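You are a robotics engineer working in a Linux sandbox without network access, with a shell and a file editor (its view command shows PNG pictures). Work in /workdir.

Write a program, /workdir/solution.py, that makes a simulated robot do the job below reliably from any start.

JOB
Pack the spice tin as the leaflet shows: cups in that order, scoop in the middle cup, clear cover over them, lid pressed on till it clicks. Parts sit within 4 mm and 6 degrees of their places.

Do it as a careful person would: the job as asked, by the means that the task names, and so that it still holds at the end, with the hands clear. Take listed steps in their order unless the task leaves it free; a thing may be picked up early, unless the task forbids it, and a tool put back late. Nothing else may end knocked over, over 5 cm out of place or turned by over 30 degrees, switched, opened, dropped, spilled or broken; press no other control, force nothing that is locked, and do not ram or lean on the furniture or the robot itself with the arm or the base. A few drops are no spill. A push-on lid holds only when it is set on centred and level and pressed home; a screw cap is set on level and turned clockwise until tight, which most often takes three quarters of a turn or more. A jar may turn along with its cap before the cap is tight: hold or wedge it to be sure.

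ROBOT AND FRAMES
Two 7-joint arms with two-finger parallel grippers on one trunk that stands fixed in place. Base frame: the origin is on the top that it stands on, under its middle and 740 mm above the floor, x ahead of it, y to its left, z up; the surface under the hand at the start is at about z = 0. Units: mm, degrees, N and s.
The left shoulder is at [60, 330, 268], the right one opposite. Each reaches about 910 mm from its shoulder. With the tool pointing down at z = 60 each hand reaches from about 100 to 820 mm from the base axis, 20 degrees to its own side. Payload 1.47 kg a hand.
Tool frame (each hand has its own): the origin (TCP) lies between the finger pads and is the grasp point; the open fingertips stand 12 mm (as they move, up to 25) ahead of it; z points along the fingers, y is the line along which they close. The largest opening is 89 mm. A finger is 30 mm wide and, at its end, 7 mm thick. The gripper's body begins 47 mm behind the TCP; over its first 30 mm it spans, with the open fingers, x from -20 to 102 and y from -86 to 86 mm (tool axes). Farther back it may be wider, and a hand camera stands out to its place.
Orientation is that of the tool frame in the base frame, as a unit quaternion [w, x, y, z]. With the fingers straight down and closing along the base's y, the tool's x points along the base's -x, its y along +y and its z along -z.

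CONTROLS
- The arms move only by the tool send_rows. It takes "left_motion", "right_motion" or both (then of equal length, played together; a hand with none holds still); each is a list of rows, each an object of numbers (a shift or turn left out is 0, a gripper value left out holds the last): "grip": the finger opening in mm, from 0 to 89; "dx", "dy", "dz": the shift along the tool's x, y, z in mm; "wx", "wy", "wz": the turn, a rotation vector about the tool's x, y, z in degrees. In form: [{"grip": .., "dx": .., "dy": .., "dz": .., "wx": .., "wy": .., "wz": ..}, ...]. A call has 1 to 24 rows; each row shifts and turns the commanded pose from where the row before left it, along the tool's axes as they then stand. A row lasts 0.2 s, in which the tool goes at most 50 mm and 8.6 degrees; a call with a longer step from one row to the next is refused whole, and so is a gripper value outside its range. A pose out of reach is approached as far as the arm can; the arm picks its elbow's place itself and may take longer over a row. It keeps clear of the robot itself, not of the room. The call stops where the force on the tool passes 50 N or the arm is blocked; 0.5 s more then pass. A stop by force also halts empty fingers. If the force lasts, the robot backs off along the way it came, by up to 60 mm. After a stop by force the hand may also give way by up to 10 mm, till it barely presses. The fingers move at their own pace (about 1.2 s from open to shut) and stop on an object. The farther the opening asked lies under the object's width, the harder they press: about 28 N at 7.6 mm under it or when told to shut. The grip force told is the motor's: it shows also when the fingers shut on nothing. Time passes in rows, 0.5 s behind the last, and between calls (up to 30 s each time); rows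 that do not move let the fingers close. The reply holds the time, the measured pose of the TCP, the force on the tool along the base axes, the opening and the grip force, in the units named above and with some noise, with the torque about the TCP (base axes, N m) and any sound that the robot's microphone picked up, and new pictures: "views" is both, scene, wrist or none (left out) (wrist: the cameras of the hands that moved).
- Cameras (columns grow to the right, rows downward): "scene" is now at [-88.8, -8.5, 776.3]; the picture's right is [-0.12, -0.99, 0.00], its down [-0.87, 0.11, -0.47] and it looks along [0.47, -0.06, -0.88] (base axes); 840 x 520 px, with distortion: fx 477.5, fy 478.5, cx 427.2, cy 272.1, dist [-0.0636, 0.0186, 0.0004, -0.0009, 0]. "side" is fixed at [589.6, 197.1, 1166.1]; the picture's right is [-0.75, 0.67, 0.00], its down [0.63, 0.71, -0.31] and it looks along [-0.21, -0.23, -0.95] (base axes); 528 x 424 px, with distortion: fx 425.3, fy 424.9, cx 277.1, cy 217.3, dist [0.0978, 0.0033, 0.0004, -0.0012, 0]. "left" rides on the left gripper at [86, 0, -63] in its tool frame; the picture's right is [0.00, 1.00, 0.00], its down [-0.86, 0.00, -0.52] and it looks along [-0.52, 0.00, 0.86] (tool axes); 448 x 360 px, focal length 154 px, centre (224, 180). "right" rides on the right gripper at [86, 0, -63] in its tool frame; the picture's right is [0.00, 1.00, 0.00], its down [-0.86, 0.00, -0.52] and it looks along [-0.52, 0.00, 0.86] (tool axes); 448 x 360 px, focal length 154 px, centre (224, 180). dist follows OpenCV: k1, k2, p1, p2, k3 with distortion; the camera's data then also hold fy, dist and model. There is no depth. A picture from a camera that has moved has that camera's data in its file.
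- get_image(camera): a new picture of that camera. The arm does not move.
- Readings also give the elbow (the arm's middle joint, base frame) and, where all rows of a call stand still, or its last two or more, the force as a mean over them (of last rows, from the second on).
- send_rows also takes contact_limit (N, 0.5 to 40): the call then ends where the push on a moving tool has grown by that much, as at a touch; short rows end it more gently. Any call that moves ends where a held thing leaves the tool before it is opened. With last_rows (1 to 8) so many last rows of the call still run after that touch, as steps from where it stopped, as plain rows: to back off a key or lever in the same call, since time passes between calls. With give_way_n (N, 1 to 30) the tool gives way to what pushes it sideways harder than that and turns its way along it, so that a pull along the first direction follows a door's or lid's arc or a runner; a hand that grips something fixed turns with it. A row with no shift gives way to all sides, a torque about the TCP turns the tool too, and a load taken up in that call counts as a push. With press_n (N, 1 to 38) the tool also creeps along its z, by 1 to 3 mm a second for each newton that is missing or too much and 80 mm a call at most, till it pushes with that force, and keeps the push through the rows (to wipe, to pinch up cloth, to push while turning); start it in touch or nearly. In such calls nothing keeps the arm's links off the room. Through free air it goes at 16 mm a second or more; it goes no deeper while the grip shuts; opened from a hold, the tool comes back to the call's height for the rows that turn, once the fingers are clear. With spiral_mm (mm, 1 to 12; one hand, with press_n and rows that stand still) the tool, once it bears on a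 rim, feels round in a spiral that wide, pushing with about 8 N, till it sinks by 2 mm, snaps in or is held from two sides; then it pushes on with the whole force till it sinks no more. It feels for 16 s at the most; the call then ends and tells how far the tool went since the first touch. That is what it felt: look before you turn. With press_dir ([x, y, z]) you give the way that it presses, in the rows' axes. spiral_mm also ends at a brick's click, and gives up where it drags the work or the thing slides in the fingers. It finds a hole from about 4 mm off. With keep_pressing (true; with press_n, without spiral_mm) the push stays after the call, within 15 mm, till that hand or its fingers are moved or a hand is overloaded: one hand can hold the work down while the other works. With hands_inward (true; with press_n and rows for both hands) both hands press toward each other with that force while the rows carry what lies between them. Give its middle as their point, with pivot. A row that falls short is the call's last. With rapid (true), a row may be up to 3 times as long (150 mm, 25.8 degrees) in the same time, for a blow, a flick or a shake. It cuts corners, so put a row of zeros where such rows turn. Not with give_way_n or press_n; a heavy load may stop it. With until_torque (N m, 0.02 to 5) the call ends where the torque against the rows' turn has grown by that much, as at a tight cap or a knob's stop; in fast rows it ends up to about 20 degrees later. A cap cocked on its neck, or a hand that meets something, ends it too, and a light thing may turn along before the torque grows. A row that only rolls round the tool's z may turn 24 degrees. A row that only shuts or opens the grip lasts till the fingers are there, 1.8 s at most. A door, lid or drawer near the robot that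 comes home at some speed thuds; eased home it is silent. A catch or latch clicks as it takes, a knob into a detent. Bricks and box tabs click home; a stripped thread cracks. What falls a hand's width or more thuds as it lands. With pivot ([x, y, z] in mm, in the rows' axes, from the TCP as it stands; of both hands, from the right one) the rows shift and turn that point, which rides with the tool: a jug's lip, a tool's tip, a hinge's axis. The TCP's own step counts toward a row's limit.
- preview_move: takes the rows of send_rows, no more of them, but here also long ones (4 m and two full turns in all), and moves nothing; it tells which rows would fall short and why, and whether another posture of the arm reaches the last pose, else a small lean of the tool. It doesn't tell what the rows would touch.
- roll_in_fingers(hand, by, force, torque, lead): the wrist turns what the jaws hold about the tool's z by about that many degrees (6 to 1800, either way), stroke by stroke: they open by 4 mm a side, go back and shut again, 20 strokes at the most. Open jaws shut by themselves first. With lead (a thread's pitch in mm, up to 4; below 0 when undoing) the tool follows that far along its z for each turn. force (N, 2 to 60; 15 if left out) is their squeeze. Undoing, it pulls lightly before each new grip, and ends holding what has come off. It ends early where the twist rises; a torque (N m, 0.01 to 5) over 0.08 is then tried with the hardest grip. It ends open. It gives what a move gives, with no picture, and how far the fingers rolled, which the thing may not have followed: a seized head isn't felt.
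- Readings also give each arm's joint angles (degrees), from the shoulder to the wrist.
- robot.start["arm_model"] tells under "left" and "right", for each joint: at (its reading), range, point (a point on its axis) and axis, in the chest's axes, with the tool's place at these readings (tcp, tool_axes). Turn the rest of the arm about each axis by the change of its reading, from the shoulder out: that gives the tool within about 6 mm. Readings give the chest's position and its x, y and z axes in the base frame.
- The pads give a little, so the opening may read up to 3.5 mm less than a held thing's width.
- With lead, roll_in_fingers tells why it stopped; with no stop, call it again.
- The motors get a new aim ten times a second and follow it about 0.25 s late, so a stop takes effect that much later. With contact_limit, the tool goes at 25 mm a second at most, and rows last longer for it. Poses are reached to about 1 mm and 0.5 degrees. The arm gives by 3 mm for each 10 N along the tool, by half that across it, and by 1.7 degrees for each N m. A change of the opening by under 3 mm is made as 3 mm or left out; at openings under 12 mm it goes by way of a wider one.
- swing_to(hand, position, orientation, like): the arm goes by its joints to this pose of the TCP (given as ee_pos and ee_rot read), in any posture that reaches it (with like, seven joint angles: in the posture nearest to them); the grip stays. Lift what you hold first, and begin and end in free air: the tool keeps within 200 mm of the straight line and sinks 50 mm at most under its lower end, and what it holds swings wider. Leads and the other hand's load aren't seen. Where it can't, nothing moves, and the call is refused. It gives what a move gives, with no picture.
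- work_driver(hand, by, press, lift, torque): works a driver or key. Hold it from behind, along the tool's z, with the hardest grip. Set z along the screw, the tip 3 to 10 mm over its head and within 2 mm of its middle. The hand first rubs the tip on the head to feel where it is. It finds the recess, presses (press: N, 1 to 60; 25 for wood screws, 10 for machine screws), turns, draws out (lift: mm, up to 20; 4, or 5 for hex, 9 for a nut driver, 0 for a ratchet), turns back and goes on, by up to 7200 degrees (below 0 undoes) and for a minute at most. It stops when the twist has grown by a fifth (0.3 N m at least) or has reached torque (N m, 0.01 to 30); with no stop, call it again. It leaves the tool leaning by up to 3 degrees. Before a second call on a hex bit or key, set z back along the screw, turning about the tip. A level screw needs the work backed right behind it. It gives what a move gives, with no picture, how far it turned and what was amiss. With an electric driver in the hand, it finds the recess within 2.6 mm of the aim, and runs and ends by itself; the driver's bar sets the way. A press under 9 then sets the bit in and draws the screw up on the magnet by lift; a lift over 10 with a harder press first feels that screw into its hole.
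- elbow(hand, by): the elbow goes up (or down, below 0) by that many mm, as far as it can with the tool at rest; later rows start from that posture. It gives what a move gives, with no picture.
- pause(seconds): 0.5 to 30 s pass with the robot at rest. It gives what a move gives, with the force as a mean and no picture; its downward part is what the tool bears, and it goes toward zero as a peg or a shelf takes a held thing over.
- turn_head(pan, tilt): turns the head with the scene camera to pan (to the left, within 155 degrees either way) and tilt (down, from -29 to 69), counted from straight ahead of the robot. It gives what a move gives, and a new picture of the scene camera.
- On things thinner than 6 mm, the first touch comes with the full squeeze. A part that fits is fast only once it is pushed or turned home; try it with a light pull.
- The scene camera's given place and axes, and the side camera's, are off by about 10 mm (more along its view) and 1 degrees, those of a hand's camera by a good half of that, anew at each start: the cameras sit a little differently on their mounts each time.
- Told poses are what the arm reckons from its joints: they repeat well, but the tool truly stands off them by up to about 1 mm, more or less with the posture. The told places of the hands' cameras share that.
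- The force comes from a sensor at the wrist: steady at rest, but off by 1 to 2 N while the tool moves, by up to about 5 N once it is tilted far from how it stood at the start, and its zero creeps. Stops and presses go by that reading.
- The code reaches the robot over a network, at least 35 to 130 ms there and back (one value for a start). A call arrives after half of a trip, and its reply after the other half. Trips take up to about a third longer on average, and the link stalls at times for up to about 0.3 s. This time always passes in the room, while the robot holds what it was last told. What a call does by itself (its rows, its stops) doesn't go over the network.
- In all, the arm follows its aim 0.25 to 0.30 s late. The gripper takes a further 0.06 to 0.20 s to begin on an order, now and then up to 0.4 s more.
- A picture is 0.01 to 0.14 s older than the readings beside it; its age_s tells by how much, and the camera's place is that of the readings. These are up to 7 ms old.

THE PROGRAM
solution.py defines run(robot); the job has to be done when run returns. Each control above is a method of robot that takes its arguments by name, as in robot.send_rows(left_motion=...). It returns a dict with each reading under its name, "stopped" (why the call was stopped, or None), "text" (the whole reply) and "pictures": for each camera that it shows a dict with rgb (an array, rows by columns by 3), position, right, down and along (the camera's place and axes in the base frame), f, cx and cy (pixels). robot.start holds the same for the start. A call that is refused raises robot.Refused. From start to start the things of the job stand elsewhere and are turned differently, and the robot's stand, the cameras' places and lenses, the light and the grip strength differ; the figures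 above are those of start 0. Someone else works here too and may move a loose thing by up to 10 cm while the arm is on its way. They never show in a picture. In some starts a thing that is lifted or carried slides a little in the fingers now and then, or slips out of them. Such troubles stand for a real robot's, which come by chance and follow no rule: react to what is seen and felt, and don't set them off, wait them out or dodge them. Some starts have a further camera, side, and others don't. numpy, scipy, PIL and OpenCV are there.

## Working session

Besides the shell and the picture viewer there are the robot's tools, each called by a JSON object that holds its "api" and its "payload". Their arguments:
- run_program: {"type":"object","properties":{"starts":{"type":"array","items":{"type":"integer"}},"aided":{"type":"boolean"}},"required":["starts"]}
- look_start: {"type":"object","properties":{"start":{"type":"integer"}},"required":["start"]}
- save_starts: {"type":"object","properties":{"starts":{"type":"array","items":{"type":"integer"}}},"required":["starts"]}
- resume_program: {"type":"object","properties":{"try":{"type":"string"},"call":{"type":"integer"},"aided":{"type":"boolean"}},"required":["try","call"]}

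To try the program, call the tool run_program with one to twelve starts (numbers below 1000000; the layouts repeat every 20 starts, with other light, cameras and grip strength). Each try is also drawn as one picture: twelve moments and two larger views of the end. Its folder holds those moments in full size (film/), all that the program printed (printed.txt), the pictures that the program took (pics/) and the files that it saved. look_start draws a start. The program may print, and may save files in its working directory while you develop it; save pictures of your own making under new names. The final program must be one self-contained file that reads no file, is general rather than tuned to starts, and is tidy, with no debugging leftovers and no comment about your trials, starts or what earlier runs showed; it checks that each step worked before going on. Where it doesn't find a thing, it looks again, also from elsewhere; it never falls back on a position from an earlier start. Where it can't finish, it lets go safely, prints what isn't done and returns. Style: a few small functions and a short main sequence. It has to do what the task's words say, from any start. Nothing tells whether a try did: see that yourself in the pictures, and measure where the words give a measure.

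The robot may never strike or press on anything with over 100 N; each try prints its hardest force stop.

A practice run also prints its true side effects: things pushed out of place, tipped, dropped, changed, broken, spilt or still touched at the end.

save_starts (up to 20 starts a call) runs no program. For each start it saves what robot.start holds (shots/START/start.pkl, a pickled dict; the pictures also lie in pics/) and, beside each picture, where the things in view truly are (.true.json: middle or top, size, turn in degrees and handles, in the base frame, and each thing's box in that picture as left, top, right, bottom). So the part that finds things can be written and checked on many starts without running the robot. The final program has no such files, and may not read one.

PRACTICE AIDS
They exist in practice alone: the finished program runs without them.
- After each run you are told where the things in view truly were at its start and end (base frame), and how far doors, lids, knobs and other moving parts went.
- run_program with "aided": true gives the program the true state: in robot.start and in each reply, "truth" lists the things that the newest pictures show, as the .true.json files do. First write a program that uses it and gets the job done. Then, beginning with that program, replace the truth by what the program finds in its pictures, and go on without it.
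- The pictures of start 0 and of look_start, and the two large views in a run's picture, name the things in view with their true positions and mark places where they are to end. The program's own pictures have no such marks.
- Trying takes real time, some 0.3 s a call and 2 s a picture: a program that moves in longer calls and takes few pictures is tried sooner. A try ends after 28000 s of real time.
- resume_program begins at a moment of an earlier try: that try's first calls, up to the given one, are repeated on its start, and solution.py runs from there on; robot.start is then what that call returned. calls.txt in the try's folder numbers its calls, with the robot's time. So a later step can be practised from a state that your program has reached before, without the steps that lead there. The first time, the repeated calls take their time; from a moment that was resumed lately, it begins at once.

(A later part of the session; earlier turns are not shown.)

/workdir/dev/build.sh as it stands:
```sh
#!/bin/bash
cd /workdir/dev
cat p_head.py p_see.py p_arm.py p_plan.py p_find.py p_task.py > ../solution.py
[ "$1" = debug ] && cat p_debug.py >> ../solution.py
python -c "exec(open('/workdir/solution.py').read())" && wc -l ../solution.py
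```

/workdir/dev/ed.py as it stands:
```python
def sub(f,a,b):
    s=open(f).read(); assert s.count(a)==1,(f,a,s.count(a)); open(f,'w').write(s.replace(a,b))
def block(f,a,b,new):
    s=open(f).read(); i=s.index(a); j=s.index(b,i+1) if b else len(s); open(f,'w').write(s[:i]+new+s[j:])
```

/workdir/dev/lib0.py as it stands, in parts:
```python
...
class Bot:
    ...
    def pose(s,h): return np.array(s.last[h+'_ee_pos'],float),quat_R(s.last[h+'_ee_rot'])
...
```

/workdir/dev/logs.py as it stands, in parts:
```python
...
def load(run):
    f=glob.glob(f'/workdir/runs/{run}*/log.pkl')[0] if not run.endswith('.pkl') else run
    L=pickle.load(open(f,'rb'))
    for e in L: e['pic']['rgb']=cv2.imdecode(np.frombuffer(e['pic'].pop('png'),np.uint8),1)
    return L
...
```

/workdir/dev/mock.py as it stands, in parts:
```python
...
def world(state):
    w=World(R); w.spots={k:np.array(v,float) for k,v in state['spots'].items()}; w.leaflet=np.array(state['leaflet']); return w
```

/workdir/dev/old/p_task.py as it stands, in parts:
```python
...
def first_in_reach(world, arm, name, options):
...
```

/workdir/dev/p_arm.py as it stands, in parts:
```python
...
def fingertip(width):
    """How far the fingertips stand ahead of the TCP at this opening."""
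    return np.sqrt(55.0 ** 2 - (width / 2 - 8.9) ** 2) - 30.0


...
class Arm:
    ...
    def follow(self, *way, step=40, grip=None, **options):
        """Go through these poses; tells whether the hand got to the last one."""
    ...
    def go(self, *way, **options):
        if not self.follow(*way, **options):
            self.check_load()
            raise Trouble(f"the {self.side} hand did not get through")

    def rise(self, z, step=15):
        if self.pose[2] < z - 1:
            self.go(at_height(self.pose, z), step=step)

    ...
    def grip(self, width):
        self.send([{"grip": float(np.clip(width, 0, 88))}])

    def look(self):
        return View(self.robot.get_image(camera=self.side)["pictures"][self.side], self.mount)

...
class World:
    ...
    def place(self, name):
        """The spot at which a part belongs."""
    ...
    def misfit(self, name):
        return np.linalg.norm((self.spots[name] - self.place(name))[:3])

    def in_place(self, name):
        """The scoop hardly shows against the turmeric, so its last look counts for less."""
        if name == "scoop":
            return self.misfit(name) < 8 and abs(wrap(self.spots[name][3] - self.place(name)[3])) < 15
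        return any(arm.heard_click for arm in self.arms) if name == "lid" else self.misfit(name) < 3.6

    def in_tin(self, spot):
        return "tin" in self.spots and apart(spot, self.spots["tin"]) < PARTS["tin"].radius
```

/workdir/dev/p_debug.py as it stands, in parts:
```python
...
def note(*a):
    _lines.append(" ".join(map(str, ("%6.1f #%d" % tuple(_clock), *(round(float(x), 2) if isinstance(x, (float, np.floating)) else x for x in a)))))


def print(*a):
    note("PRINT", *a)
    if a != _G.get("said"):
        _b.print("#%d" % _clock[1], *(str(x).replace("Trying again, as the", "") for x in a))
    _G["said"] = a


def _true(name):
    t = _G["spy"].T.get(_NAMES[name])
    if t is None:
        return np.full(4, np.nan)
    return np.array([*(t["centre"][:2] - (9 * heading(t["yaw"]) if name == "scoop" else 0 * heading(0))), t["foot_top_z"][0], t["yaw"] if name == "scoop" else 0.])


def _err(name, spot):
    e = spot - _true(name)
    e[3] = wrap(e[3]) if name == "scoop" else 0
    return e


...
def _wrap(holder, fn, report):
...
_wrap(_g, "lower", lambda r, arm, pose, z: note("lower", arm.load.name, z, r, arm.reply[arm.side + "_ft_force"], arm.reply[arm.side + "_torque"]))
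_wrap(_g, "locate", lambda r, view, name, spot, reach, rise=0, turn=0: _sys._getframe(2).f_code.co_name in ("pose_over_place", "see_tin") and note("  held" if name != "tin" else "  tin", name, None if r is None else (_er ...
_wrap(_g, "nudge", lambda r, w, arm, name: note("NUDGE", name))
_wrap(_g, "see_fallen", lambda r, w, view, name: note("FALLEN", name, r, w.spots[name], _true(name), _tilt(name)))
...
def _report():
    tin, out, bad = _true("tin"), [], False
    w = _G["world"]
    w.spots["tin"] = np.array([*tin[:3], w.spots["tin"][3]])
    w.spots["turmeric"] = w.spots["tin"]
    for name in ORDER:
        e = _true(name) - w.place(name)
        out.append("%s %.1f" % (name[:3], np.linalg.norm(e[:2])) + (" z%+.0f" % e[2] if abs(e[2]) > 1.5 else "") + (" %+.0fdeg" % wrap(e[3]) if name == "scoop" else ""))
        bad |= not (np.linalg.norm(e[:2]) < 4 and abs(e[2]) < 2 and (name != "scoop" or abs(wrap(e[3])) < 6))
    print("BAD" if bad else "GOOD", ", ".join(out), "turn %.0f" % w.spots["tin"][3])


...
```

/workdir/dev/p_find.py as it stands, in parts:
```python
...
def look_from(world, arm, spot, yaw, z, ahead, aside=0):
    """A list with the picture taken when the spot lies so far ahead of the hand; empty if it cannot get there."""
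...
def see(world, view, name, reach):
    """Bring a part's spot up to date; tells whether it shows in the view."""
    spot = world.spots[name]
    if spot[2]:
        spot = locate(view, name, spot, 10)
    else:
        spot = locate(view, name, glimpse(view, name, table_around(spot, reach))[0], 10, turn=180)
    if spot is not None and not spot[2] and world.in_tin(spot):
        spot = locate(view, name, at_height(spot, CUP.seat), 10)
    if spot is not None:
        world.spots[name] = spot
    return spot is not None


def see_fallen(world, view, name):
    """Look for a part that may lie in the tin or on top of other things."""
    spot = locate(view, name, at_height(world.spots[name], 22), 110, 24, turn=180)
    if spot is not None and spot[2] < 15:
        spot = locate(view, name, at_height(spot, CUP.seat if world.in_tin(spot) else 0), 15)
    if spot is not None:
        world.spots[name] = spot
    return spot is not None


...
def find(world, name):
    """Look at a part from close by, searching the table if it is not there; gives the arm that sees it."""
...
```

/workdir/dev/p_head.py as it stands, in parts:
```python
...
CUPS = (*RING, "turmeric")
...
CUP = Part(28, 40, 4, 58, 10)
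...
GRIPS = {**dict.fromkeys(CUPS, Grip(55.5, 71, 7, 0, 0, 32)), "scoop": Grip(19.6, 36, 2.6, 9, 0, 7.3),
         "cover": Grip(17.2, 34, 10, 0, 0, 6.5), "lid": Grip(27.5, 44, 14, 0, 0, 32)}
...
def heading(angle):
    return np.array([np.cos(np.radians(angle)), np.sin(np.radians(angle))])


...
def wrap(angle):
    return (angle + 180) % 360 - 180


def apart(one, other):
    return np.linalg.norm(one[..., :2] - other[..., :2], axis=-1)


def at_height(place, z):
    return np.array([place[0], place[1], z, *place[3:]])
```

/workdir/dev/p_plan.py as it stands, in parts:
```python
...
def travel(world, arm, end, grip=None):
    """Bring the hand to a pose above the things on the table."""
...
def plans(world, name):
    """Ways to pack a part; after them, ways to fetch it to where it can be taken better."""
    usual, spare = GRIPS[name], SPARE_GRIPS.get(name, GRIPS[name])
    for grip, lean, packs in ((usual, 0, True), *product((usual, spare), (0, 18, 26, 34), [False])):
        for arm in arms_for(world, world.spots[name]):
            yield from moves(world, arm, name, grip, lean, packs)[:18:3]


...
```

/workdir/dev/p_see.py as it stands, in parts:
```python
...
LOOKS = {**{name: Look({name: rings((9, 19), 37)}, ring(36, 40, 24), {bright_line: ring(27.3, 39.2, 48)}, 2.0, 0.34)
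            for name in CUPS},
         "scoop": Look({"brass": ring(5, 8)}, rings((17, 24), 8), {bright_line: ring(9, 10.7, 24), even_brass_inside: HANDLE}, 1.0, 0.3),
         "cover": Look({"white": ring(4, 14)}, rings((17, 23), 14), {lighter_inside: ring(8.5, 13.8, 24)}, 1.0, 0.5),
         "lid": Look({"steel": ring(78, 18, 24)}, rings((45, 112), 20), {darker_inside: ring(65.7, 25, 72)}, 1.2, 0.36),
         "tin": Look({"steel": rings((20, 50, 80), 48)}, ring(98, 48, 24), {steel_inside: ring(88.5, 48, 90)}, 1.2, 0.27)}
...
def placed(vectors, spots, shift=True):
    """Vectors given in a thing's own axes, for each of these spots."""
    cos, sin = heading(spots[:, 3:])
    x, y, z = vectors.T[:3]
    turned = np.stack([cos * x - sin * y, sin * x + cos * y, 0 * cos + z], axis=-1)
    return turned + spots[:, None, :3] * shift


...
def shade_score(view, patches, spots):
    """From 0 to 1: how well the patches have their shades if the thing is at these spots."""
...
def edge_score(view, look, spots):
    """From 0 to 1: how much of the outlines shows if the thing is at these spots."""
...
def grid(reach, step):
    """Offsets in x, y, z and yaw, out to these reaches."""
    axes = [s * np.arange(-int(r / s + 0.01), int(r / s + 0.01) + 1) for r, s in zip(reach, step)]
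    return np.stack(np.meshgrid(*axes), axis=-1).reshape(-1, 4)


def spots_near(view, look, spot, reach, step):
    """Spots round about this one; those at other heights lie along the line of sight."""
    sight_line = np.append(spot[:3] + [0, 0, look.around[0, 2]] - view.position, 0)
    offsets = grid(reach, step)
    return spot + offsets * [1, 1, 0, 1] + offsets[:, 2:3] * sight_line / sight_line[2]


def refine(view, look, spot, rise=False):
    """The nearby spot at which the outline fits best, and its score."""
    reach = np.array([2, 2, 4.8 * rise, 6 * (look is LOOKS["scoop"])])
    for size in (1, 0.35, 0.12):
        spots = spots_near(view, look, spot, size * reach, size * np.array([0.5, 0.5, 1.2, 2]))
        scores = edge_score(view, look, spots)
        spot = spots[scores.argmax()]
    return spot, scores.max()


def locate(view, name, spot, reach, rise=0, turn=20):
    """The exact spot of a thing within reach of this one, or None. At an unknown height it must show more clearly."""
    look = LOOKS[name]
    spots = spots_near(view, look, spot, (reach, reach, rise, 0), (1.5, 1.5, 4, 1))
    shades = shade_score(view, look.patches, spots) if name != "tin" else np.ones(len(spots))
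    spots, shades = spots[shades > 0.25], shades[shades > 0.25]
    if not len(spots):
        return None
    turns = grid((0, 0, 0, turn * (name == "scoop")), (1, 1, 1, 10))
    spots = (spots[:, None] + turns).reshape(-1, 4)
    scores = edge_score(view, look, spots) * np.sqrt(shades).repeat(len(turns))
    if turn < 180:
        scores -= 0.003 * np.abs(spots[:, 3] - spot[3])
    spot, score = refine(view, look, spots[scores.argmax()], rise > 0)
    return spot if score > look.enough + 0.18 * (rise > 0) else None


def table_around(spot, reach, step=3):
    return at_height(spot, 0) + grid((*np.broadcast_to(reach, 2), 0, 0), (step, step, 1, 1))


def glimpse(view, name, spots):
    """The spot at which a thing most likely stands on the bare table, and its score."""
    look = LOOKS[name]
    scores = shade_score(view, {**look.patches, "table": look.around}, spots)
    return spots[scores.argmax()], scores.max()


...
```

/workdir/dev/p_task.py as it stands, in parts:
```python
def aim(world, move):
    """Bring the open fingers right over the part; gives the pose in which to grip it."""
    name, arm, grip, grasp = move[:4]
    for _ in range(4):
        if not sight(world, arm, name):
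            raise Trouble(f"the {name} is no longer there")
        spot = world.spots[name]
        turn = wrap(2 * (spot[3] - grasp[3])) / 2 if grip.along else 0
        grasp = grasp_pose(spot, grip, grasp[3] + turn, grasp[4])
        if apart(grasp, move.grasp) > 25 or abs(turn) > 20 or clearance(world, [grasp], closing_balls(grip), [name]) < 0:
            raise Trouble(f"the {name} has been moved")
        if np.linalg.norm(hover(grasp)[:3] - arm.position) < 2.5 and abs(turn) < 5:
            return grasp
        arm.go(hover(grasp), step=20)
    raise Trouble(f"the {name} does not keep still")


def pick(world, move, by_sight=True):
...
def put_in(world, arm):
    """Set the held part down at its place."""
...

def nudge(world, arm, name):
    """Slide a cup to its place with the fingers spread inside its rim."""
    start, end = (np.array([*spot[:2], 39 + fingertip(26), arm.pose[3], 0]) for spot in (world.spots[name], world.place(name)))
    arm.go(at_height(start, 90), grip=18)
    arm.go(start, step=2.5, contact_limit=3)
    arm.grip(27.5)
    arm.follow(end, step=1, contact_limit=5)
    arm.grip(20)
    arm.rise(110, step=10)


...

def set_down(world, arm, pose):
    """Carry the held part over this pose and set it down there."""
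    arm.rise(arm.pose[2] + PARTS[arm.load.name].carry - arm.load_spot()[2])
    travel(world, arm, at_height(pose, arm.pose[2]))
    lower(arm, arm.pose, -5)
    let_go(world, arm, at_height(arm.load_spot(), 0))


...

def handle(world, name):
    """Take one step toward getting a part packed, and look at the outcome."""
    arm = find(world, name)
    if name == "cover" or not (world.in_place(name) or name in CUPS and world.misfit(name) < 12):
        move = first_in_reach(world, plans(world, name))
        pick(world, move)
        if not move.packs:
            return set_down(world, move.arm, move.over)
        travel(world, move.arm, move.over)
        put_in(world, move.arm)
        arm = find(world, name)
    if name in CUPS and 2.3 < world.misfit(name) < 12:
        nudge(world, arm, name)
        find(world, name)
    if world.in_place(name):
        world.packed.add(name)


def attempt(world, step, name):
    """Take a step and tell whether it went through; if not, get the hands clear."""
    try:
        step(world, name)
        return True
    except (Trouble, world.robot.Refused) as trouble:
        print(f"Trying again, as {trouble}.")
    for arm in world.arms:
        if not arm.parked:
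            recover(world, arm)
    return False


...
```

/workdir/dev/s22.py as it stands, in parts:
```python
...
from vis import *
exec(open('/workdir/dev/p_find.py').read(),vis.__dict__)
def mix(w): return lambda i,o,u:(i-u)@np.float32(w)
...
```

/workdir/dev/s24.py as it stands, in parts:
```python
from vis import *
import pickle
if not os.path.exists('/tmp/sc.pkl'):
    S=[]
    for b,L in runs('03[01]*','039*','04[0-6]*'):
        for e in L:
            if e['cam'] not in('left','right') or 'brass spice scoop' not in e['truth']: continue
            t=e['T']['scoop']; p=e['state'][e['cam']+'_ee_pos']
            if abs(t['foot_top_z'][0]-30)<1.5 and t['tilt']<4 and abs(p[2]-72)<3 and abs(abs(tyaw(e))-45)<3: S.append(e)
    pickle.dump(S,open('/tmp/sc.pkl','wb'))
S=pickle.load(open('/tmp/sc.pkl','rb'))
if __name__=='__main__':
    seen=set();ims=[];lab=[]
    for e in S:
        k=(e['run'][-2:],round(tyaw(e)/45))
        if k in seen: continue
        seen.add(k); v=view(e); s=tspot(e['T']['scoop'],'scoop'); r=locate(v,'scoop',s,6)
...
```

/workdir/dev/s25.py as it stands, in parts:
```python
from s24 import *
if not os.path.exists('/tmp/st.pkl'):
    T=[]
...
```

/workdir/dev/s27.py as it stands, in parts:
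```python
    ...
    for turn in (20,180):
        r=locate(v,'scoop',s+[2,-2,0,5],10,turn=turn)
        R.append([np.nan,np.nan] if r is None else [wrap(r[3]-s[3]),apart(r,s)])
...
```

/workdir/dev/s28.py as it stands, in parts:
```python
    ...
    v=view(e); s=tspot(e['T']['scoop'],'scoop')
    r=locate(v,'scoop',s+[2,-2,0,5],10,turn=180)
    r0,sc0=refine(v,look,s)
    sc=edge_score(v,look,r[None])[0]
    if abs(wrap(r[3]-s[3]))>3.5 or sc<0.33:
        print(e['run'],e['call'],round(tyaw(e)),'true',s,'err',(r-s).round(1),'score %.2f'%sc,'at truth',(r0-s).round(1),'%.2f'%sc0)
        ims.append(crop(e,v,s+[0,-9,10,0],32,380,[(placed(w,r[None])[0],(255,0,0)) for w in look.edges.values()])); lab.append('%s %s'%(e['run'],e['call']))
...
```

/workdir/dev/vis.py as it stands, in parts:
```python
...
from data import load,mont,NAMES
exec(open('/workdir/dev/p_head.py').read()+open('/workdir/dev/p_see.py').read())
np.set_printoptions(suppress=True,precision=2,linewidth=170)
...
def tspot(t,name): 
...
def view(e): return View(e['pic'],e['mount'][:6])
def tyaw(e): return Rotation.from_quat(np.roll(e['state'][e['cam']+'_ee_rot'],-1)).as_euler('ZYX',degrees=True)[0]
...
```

View /workdir/view/a.png

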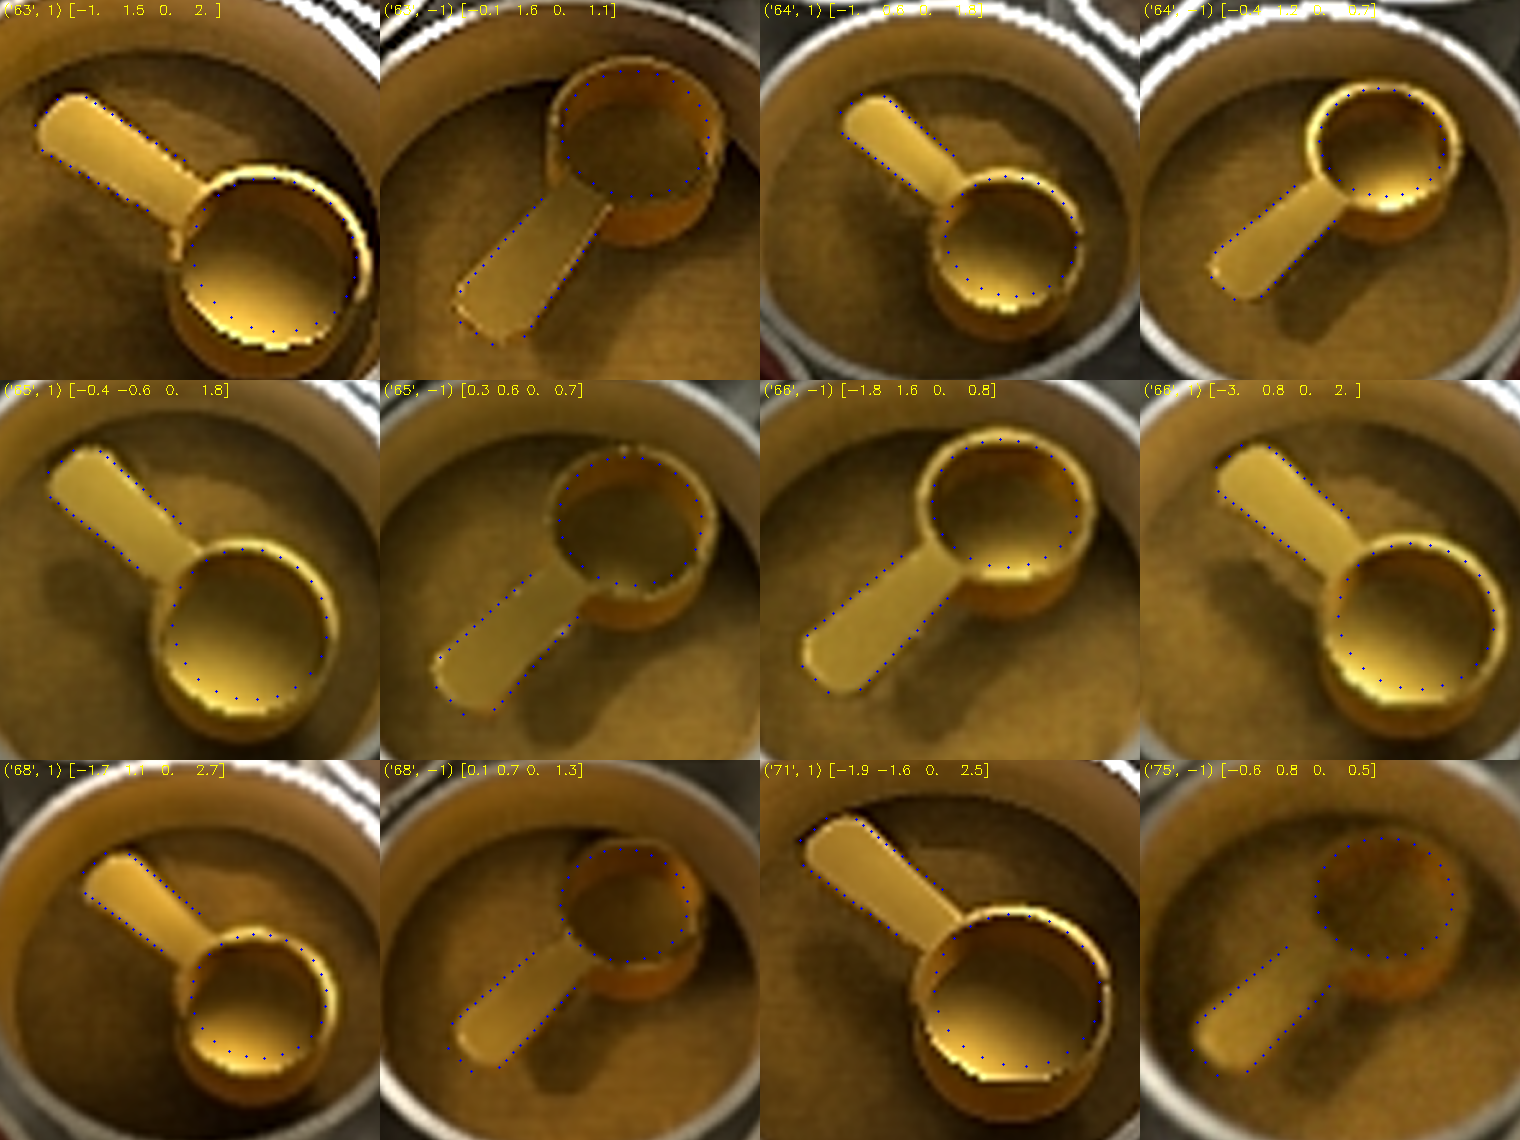

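```bash
cd /workdir/dev; python - <<'E'
from ed import *
sub('s28.py',"    sc=edge_score","    if r is None: r=s+[0,0,0,99]\n    sc=edge_score")
sub('s28.py',"'%.2f'%sc0)","'%.2f'%sc0,'shade %.2f'%shade_score(v,look.patches,s[None])[0])")
E
python s28.py
```

```text
030_start64 387 45 true [216.31  51.99  30.   -92.  ] err [ 0.  0.  0. 99.] score 0.00 at truth [-2.1  0.6  0.   2.7] 0.01 shade 0.00
047_start69 34 45 true [337.78  60.97  30.   -95.  ] err [  1.2  -0.1   0.  -26.4] score 0.54 at truth [ 1.1 -0.1  0.  -0.9] 0.74 shade 0.63
047_start69 42 45 true [337.78  60.97  30.   -95.  ] err [  1.   -0.1   0.  -27. ] score 0.52 at truth [ 0.9  0.   0.  -1.3] 0.75 shade 0.70
047_start69 50 45 true [337.78  61.97  30.   -95.  ] err [ 0.8 -1.1  0.   9.8] score 0.51 at truth [ 1.  -1.1  0.  -1.5] 0.75 shade 0.65
047_start69 58 45 true [337.78  61.97  30.   -95.  ] err [  0.8  -0.9   0.  -25. ] score 0.53 at truth [ 1.1 -0.7  0.  -1.8] 0.75 shade 0.66
047_start69 66 45 true [335.25  65.91  30.   -98.  ] err [  0.5  -0.5   0.  -24.3] score 0.52 at truth [ 0.5 -0.6  0.  -1.1] 0.76 shade 0.62
047_start69 74 45 true [335.25  65.91  30.   -98.  ] err [ 0.8 -0.4  0.   9.2] score 0.54 at truth [ 0.6 -0.6  0.  -0.4] 0.76 shade 0.72
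```

View /workdir/view/a.png

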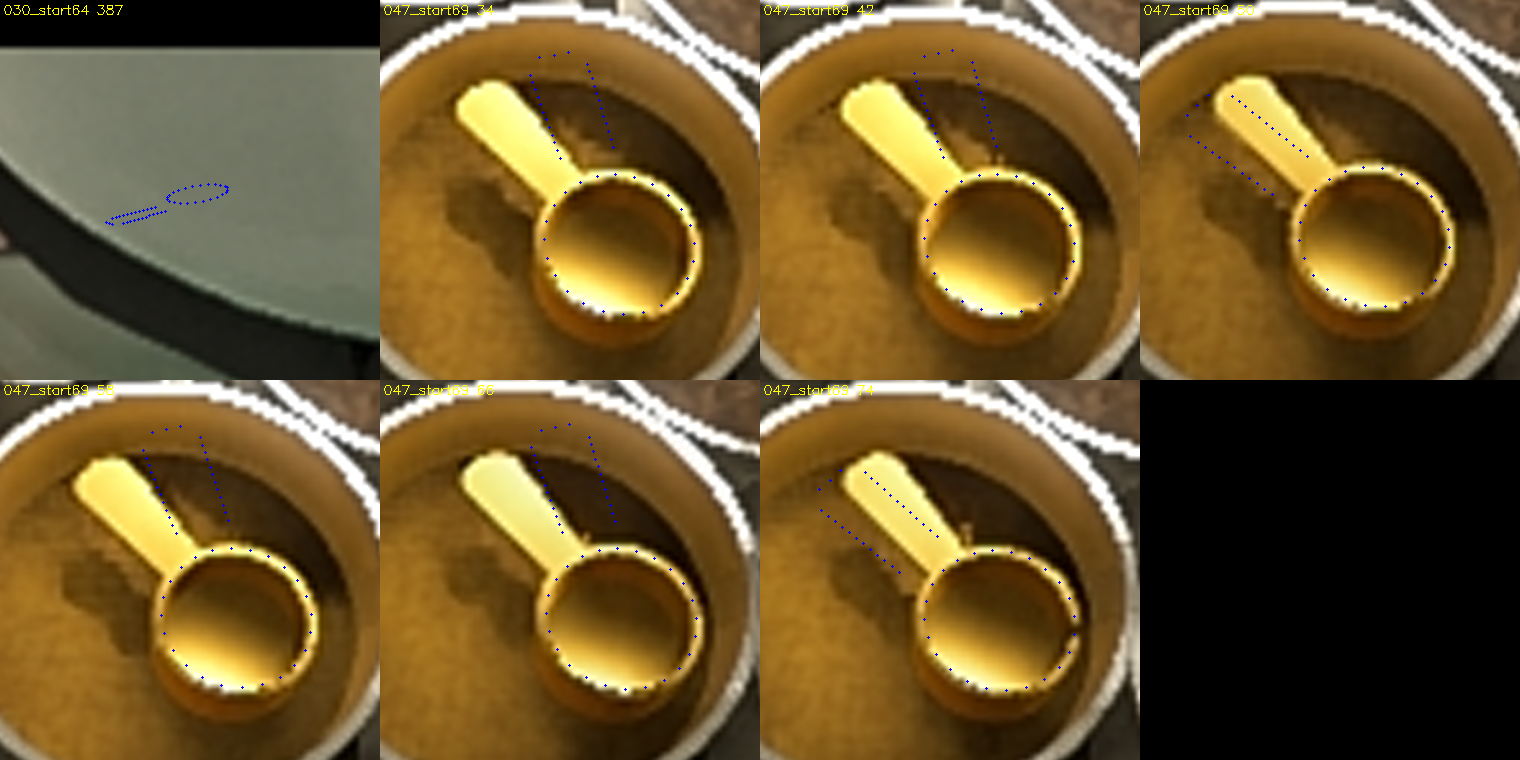

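```bash
cd /workdir/dev; python - <<'E'
from ed import *
block('p_see.py','def refine(','def table_around','''def refine(view, look, spot, rise=False):
    """The nearby spot at which the outline fits best, and its score."""
    for size, turn in ((1, 180), (0.35, 3), (0.12, 1)):
        reach = (2 * size, 2 * size, 4.8 * size * rise, turn * (look is LOOKS["scoop"]))
        spots = spots_near(view, look, spot, reach, size * np.array([0.5, 0.5, 1.2, 2]))
        scores = edge_score(view, look, spots)
        spot = spots[scores.argmax()]
    return spot, scores.max()


def locate(view, name, spot, reach, rise=0):
    """The exact spot of a thing within reach of this one, or None. At an unknown height it must show more clearly."""
    look = LOOKS[name]
    spots = spots_near(view, look, spot, (reach, reach, rise, 0), (1.5, 1.5, 4, 1))
    shades = shade_score(view, look.patches, spots) if name != "tin" else np.ones(len(spots))
    spots, shades = spots[shades > 0.25], shades[shades > 0.25]
    if not len(spots):
        return None
    turns = grid((0, 0, 0, 175 * (name == "scoop")), (1, 1, 1, 10))
    spots = (spots[:, None] + turns).reshape(-1, 4)
    scores = edge_score(view, look, spots) * np.sqrt(shades).repeat(len(turns))
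    spot, score = refine(view, look, spots[scores.argmax()], rise > 0)
    return spot if score > look.enough + 0.18 * (rise > 0) else None


''')
sub('p_find.py','[0], 10, turn=180)','[0], 10)')
sub('p_find.py','110, 24, turn=180)','110, 24)')
sub('p_debug.py','rise=0, turn=0:','rise=0:')
E
sed -i 's/,turn=turn//; s/,turn=180//' s27.py s28.py; python s27.py; cat > s29.py <<'E'
import pickle,time
from vis import *
T=pickle.load(open('/tmp/st.pkl','rb'))
R=[];t0=time.time()
for e in T:
    v=view(e); s=tspot(e['T']['scoop'],'scoop')
    r=locate(v,'scoop',glimpse(v,'scoop',table_around(s,45))[0]*[1,1,1,0],10)
    d=r-s; c=d[:2]+9*(heading(r[3])-heading(s[3]))
    R.append([wrap(d[3]),c@heading(s[3]),c@heading(s[3]+90),edge_score(v,LOOKS['scoop'],r[None])[0],abs(wrap(tyaw(e)-s[3]))<90])
R=np.array(R); print(len(R),(time.time()-t0)/len(R))
for k in (0,1):
    Q=R[R[:,4]==k]; print(k,len(Q),Q.mean(0),Q.std(0),np.abs(Q).max(0),Q[:,3].min())
E
python s29.py
```

```text
88
[1 1 1 1] [1.94 2.53 1.94 2.53] [0.95 1.15 0.95 1.15]
0
empty cup [0.14 0.14 0.14 0.15 0.16 0.17 0.17 0.17 0.17 0.18 0.18 0.19 0.19 0.19 0.2  0.2  0.21]
high view [(90, 0.4, 5, 1.2), (89, 0.49, 1, 0.4), (92, 0.39, -2, 1.7), (90, 0.39, 5, 1.2), (89, 0.43, 0, 1.8), (-42, 0.5, -1, 1.5), (92, 0.45, -1, 0.5), (-64, 0.46, 5, 2.1), (-91, 0.41, 4, 1.1), (-77, 0.45, 3, 0.1), (90, 0.44, -1, 1.3), (90, 0.5, 3, 0.4), (90, 0.51, 0, 0.8), (90, 0.42, 2, 0.6), (90, 0.6, 0, 1.9), (-46, 0.36, 2, 0.9), (-75, 0.45, 3, 1.5)]
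37 0.2033326110324344
0 25 [-0.37 -0.47 -0.47  0.66  0.  ] [0.81 0.99 0.71 0.06 0.  ] [2.22 2.19 1.74 0.73 0.  ] 0.49623697996139526
1 12 [0.03 0.4  1.1  0.58 1.  ] [0.88 0.56 0.82 0.09 0.  ] [1.86 1.31 2.07 0.71 1.  ] 0.46132105588912964
```

```bash
cd /workdir/dev; python - <<'E'
from ed import *
sub('p_see.py','HANDLE}, 1.0, 0.3)','HANDLE}, 1.0, 0.28)')
block('p_task.py','def nudge(','def set_down','''def nudge(world, arm, cup, yaw, turn=0):
    """Slide a cup to its place and turn it, with the fingers spread just inside its rim."""
    start, end = (np.array([*spot[:2], 40.5 + fingertip(26), yaw, 0]) for spot in (world.spots[cup], world.place(cup)))
    arm.go(at_height(start, 85), grip=23)
    arm.go(start, step=2.5, contact_limit=3)
    arm.grip(30)
    arm.follow(end + [0, 0, 0, turn, 0], step=1, contact_limit=5)
    arm.grip(24)
    arm.rise(110, step=10)


''')
block('p_task.py','def handle(','def attempt','''def straighten_scoop(world, arm):
    """Look at the scoop from low down and aslant, where its handle shows best; turn its cup till it points right."""
    for _ in range(5):
        views = look_from(world, arm, world.spots["turmeric"], np.copysign(45, arm.pose[3]), 72, 40)
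        if not (views and see(world, views[0], "turmeric", 0) and see(world, views[0], "scoop", 0)):
            return
        handle = world.spots["scoop"][3]
        error = wrap(world.place("scoop")[3] - handle)
        if abs(error) < 3:
            return
        nudge(world, arm, "turmeric", wrap(2 * (handle + error / 2)) / 2 - error / 2, error)


def handle(world, name):
    """Take one step toward getting a part packed, and look at the outcome."""
    arm = find(world, name)
    if not world.packed >= {name} and (name in ("cover", "lid") and not world.in_place("lid") or world.misfit(name) > 12):
        move = first_in_reach(world, plans(world, name))
        pick(world, move)
        if not move.packs:
            return set_down(world, move.arm, move.over)
        travel(world, move.arm, move.over)
        put_in(world, move.arm)
        arm = find(world, name)
    if name in CUPS and 2.3 < world.misfit(name) < 12:
        nudge(world, arm, name, arm.pose[3])
        find(world, name)
    if name == "scoop" and apart(world.spots[name], world.spots["turmeric"]) < CUP.radius:
        straighten_scoop(world, arm)
    if world.in_place(name):
        world.packed.add(name)


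''')
E
grep -n "in_place\|misfit" p_*.py
```

```text
p_arm.py:147:    def misfit(self, name):
p_arm.py:150:    def in_place(self, name):
p_arm.py:153:            return self.misfit(name) < 8 and abs(wrap(self.spots[name][3] - self.place(name)[3])) < 15
p_arm.py:154:        return any(arm.heard_click for arm in self.arms) if name == "lid" else self.misfit(name) < 3.6
p_find.py:58:    """The camera's mount and the tin's spot that agree with all these views, and the worst misfit."""
p_find.py:68:        def misfit(x):
p_find.py:72:        guess = least_squares(misfit, guess).x
p_find.py:73:        worst, tin = np.abs(misfit(guess)[:-6]).max(), np.array([*guess[6:], 0, tin[3]])
p_find.py:173:            if see(world, view, other, 0) and not world.in_place(other):
p_task.py:176:    if not world.packed >= {name} and (name in ("cover", "lid") and not world.in_place("lid") or world.misfit(name) > 12):
p_task.py:184:    if name in CUPS and 2.3 < world.misfit(name) < 12:
p_task.py:189:    if world.in_place(name):
```

```bash
cd /workdir/dev; python - <<'E'
from ed import *
block('p_arm.py','    def misfit(','    def in_tin','''    def misfit(self, name):
        """How far the middle of a part is from its place."""
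        (seen,), (wanted,) = placed(np.array([[GRIPS[name].along, 0, 0]]), np.array([self.spots[name], self.place(name)]))
        return np.linalg.norm(seen - wanted)

    def scoop_error(self):
        return wrap(self.place("scoop")[3] - self.spots["scoop"][3])

    def in_place(self, name):
        """The scoop hardly shows against the turmeric, so it is given more leeway."""
        if name == "scoop":
            return self.misfit(name) < 6 and abs(self.scoop_error()) < 5
        return any(arm.heard_click for arm in self.arms) if name == "lid" else self.misfit(name) < 3.6

''')
block('p_task.py','def straighten_scoop(','def attempt','''def straighten_scoop(world, arm):
    """Look at the scoop from low down and aslant, where its handle shows best; turn its cup till it points right."""
    for _ in range(5):
        views = look_from(world, arm, world.spots["turmeric"], -45 * arm.sign, 72, 40)
        if not (views and see(world, views[0], "turmeric", 0) and see(world, views[0], "scoop", 0)):
            return
        if abs(world.scoop_error()) < 3:
            return
        nudge(world, arm, "turmeric", lined_up(arm.pose[3], world.spots["scoop"][3]), np.clip(world.scoop_error(), -70, 70))


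def handle(world, name):
    """Take one step toward getting a part packed, and look at the outcome."""
    arm = find(world, name)
    if name == "cover" or not (world.in_place(name) if name == "lid" else world.misfit(name) < 12):
        move = first_in_reach(world, plans(world, name))
        pick(world, move)
        if not move.packs:
            return set_down(world, move.arm, move.over)
        travel(world, move.arm, move.over)
        put_in(world, move.arm)
        arm = find(world, name)
    if name in CUPS and 2.3 < world.misfit(name) < 12:
        nudge(world, arm, name, arm.pose[3])
        find(world, name)
    if name == "scoop" and world.misfit(name) < 12:
        straighten_scoop(world, arm)
    if world.in_place(name):
        world.packed.add(name)


''')
sub('p_head.py','''def apart(''','''def lined_up(angle, line):
    """The heading along a line that is nearest to this one."""
    return angle + wrap(2 * (line - angle)) / 2


def apart(''')
sub('p_task.py','''        turn = wrap(2 * (spot[3] - grasp[3])) / 2 if grip.along else 0
''','''        turn = lined_up(grasp[3], spot[3]) - grasp[3] if grip.along else 0
''')
sub('p_debug.py','lambda r, w, arm, name: note("NUDGE", name))','''lambda r, w, arm, name, yaw, turn=0: note("NUDGE", name, turn) or _b.print("nudged", name, round(turn)))
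_wrap(_g, "straighten_scoop", lambda r, w, arm: note("STRAIGHT", w.scoop_error(), w.misfit("scoop"), "err", _err("scoop", w.spots["scoop"])))''')
sub('p_debug.py','''        e = _true(name) - w.place(name)
''','''        e = _true(name) - w.place(name)
        if name == "scoop":
            e[:2] += 9 * (heading(_true(name)[3]) - heading(w.place(name)[3]))
''')
E
./build.sh debug
```

```text
1223 ../solution.py
```

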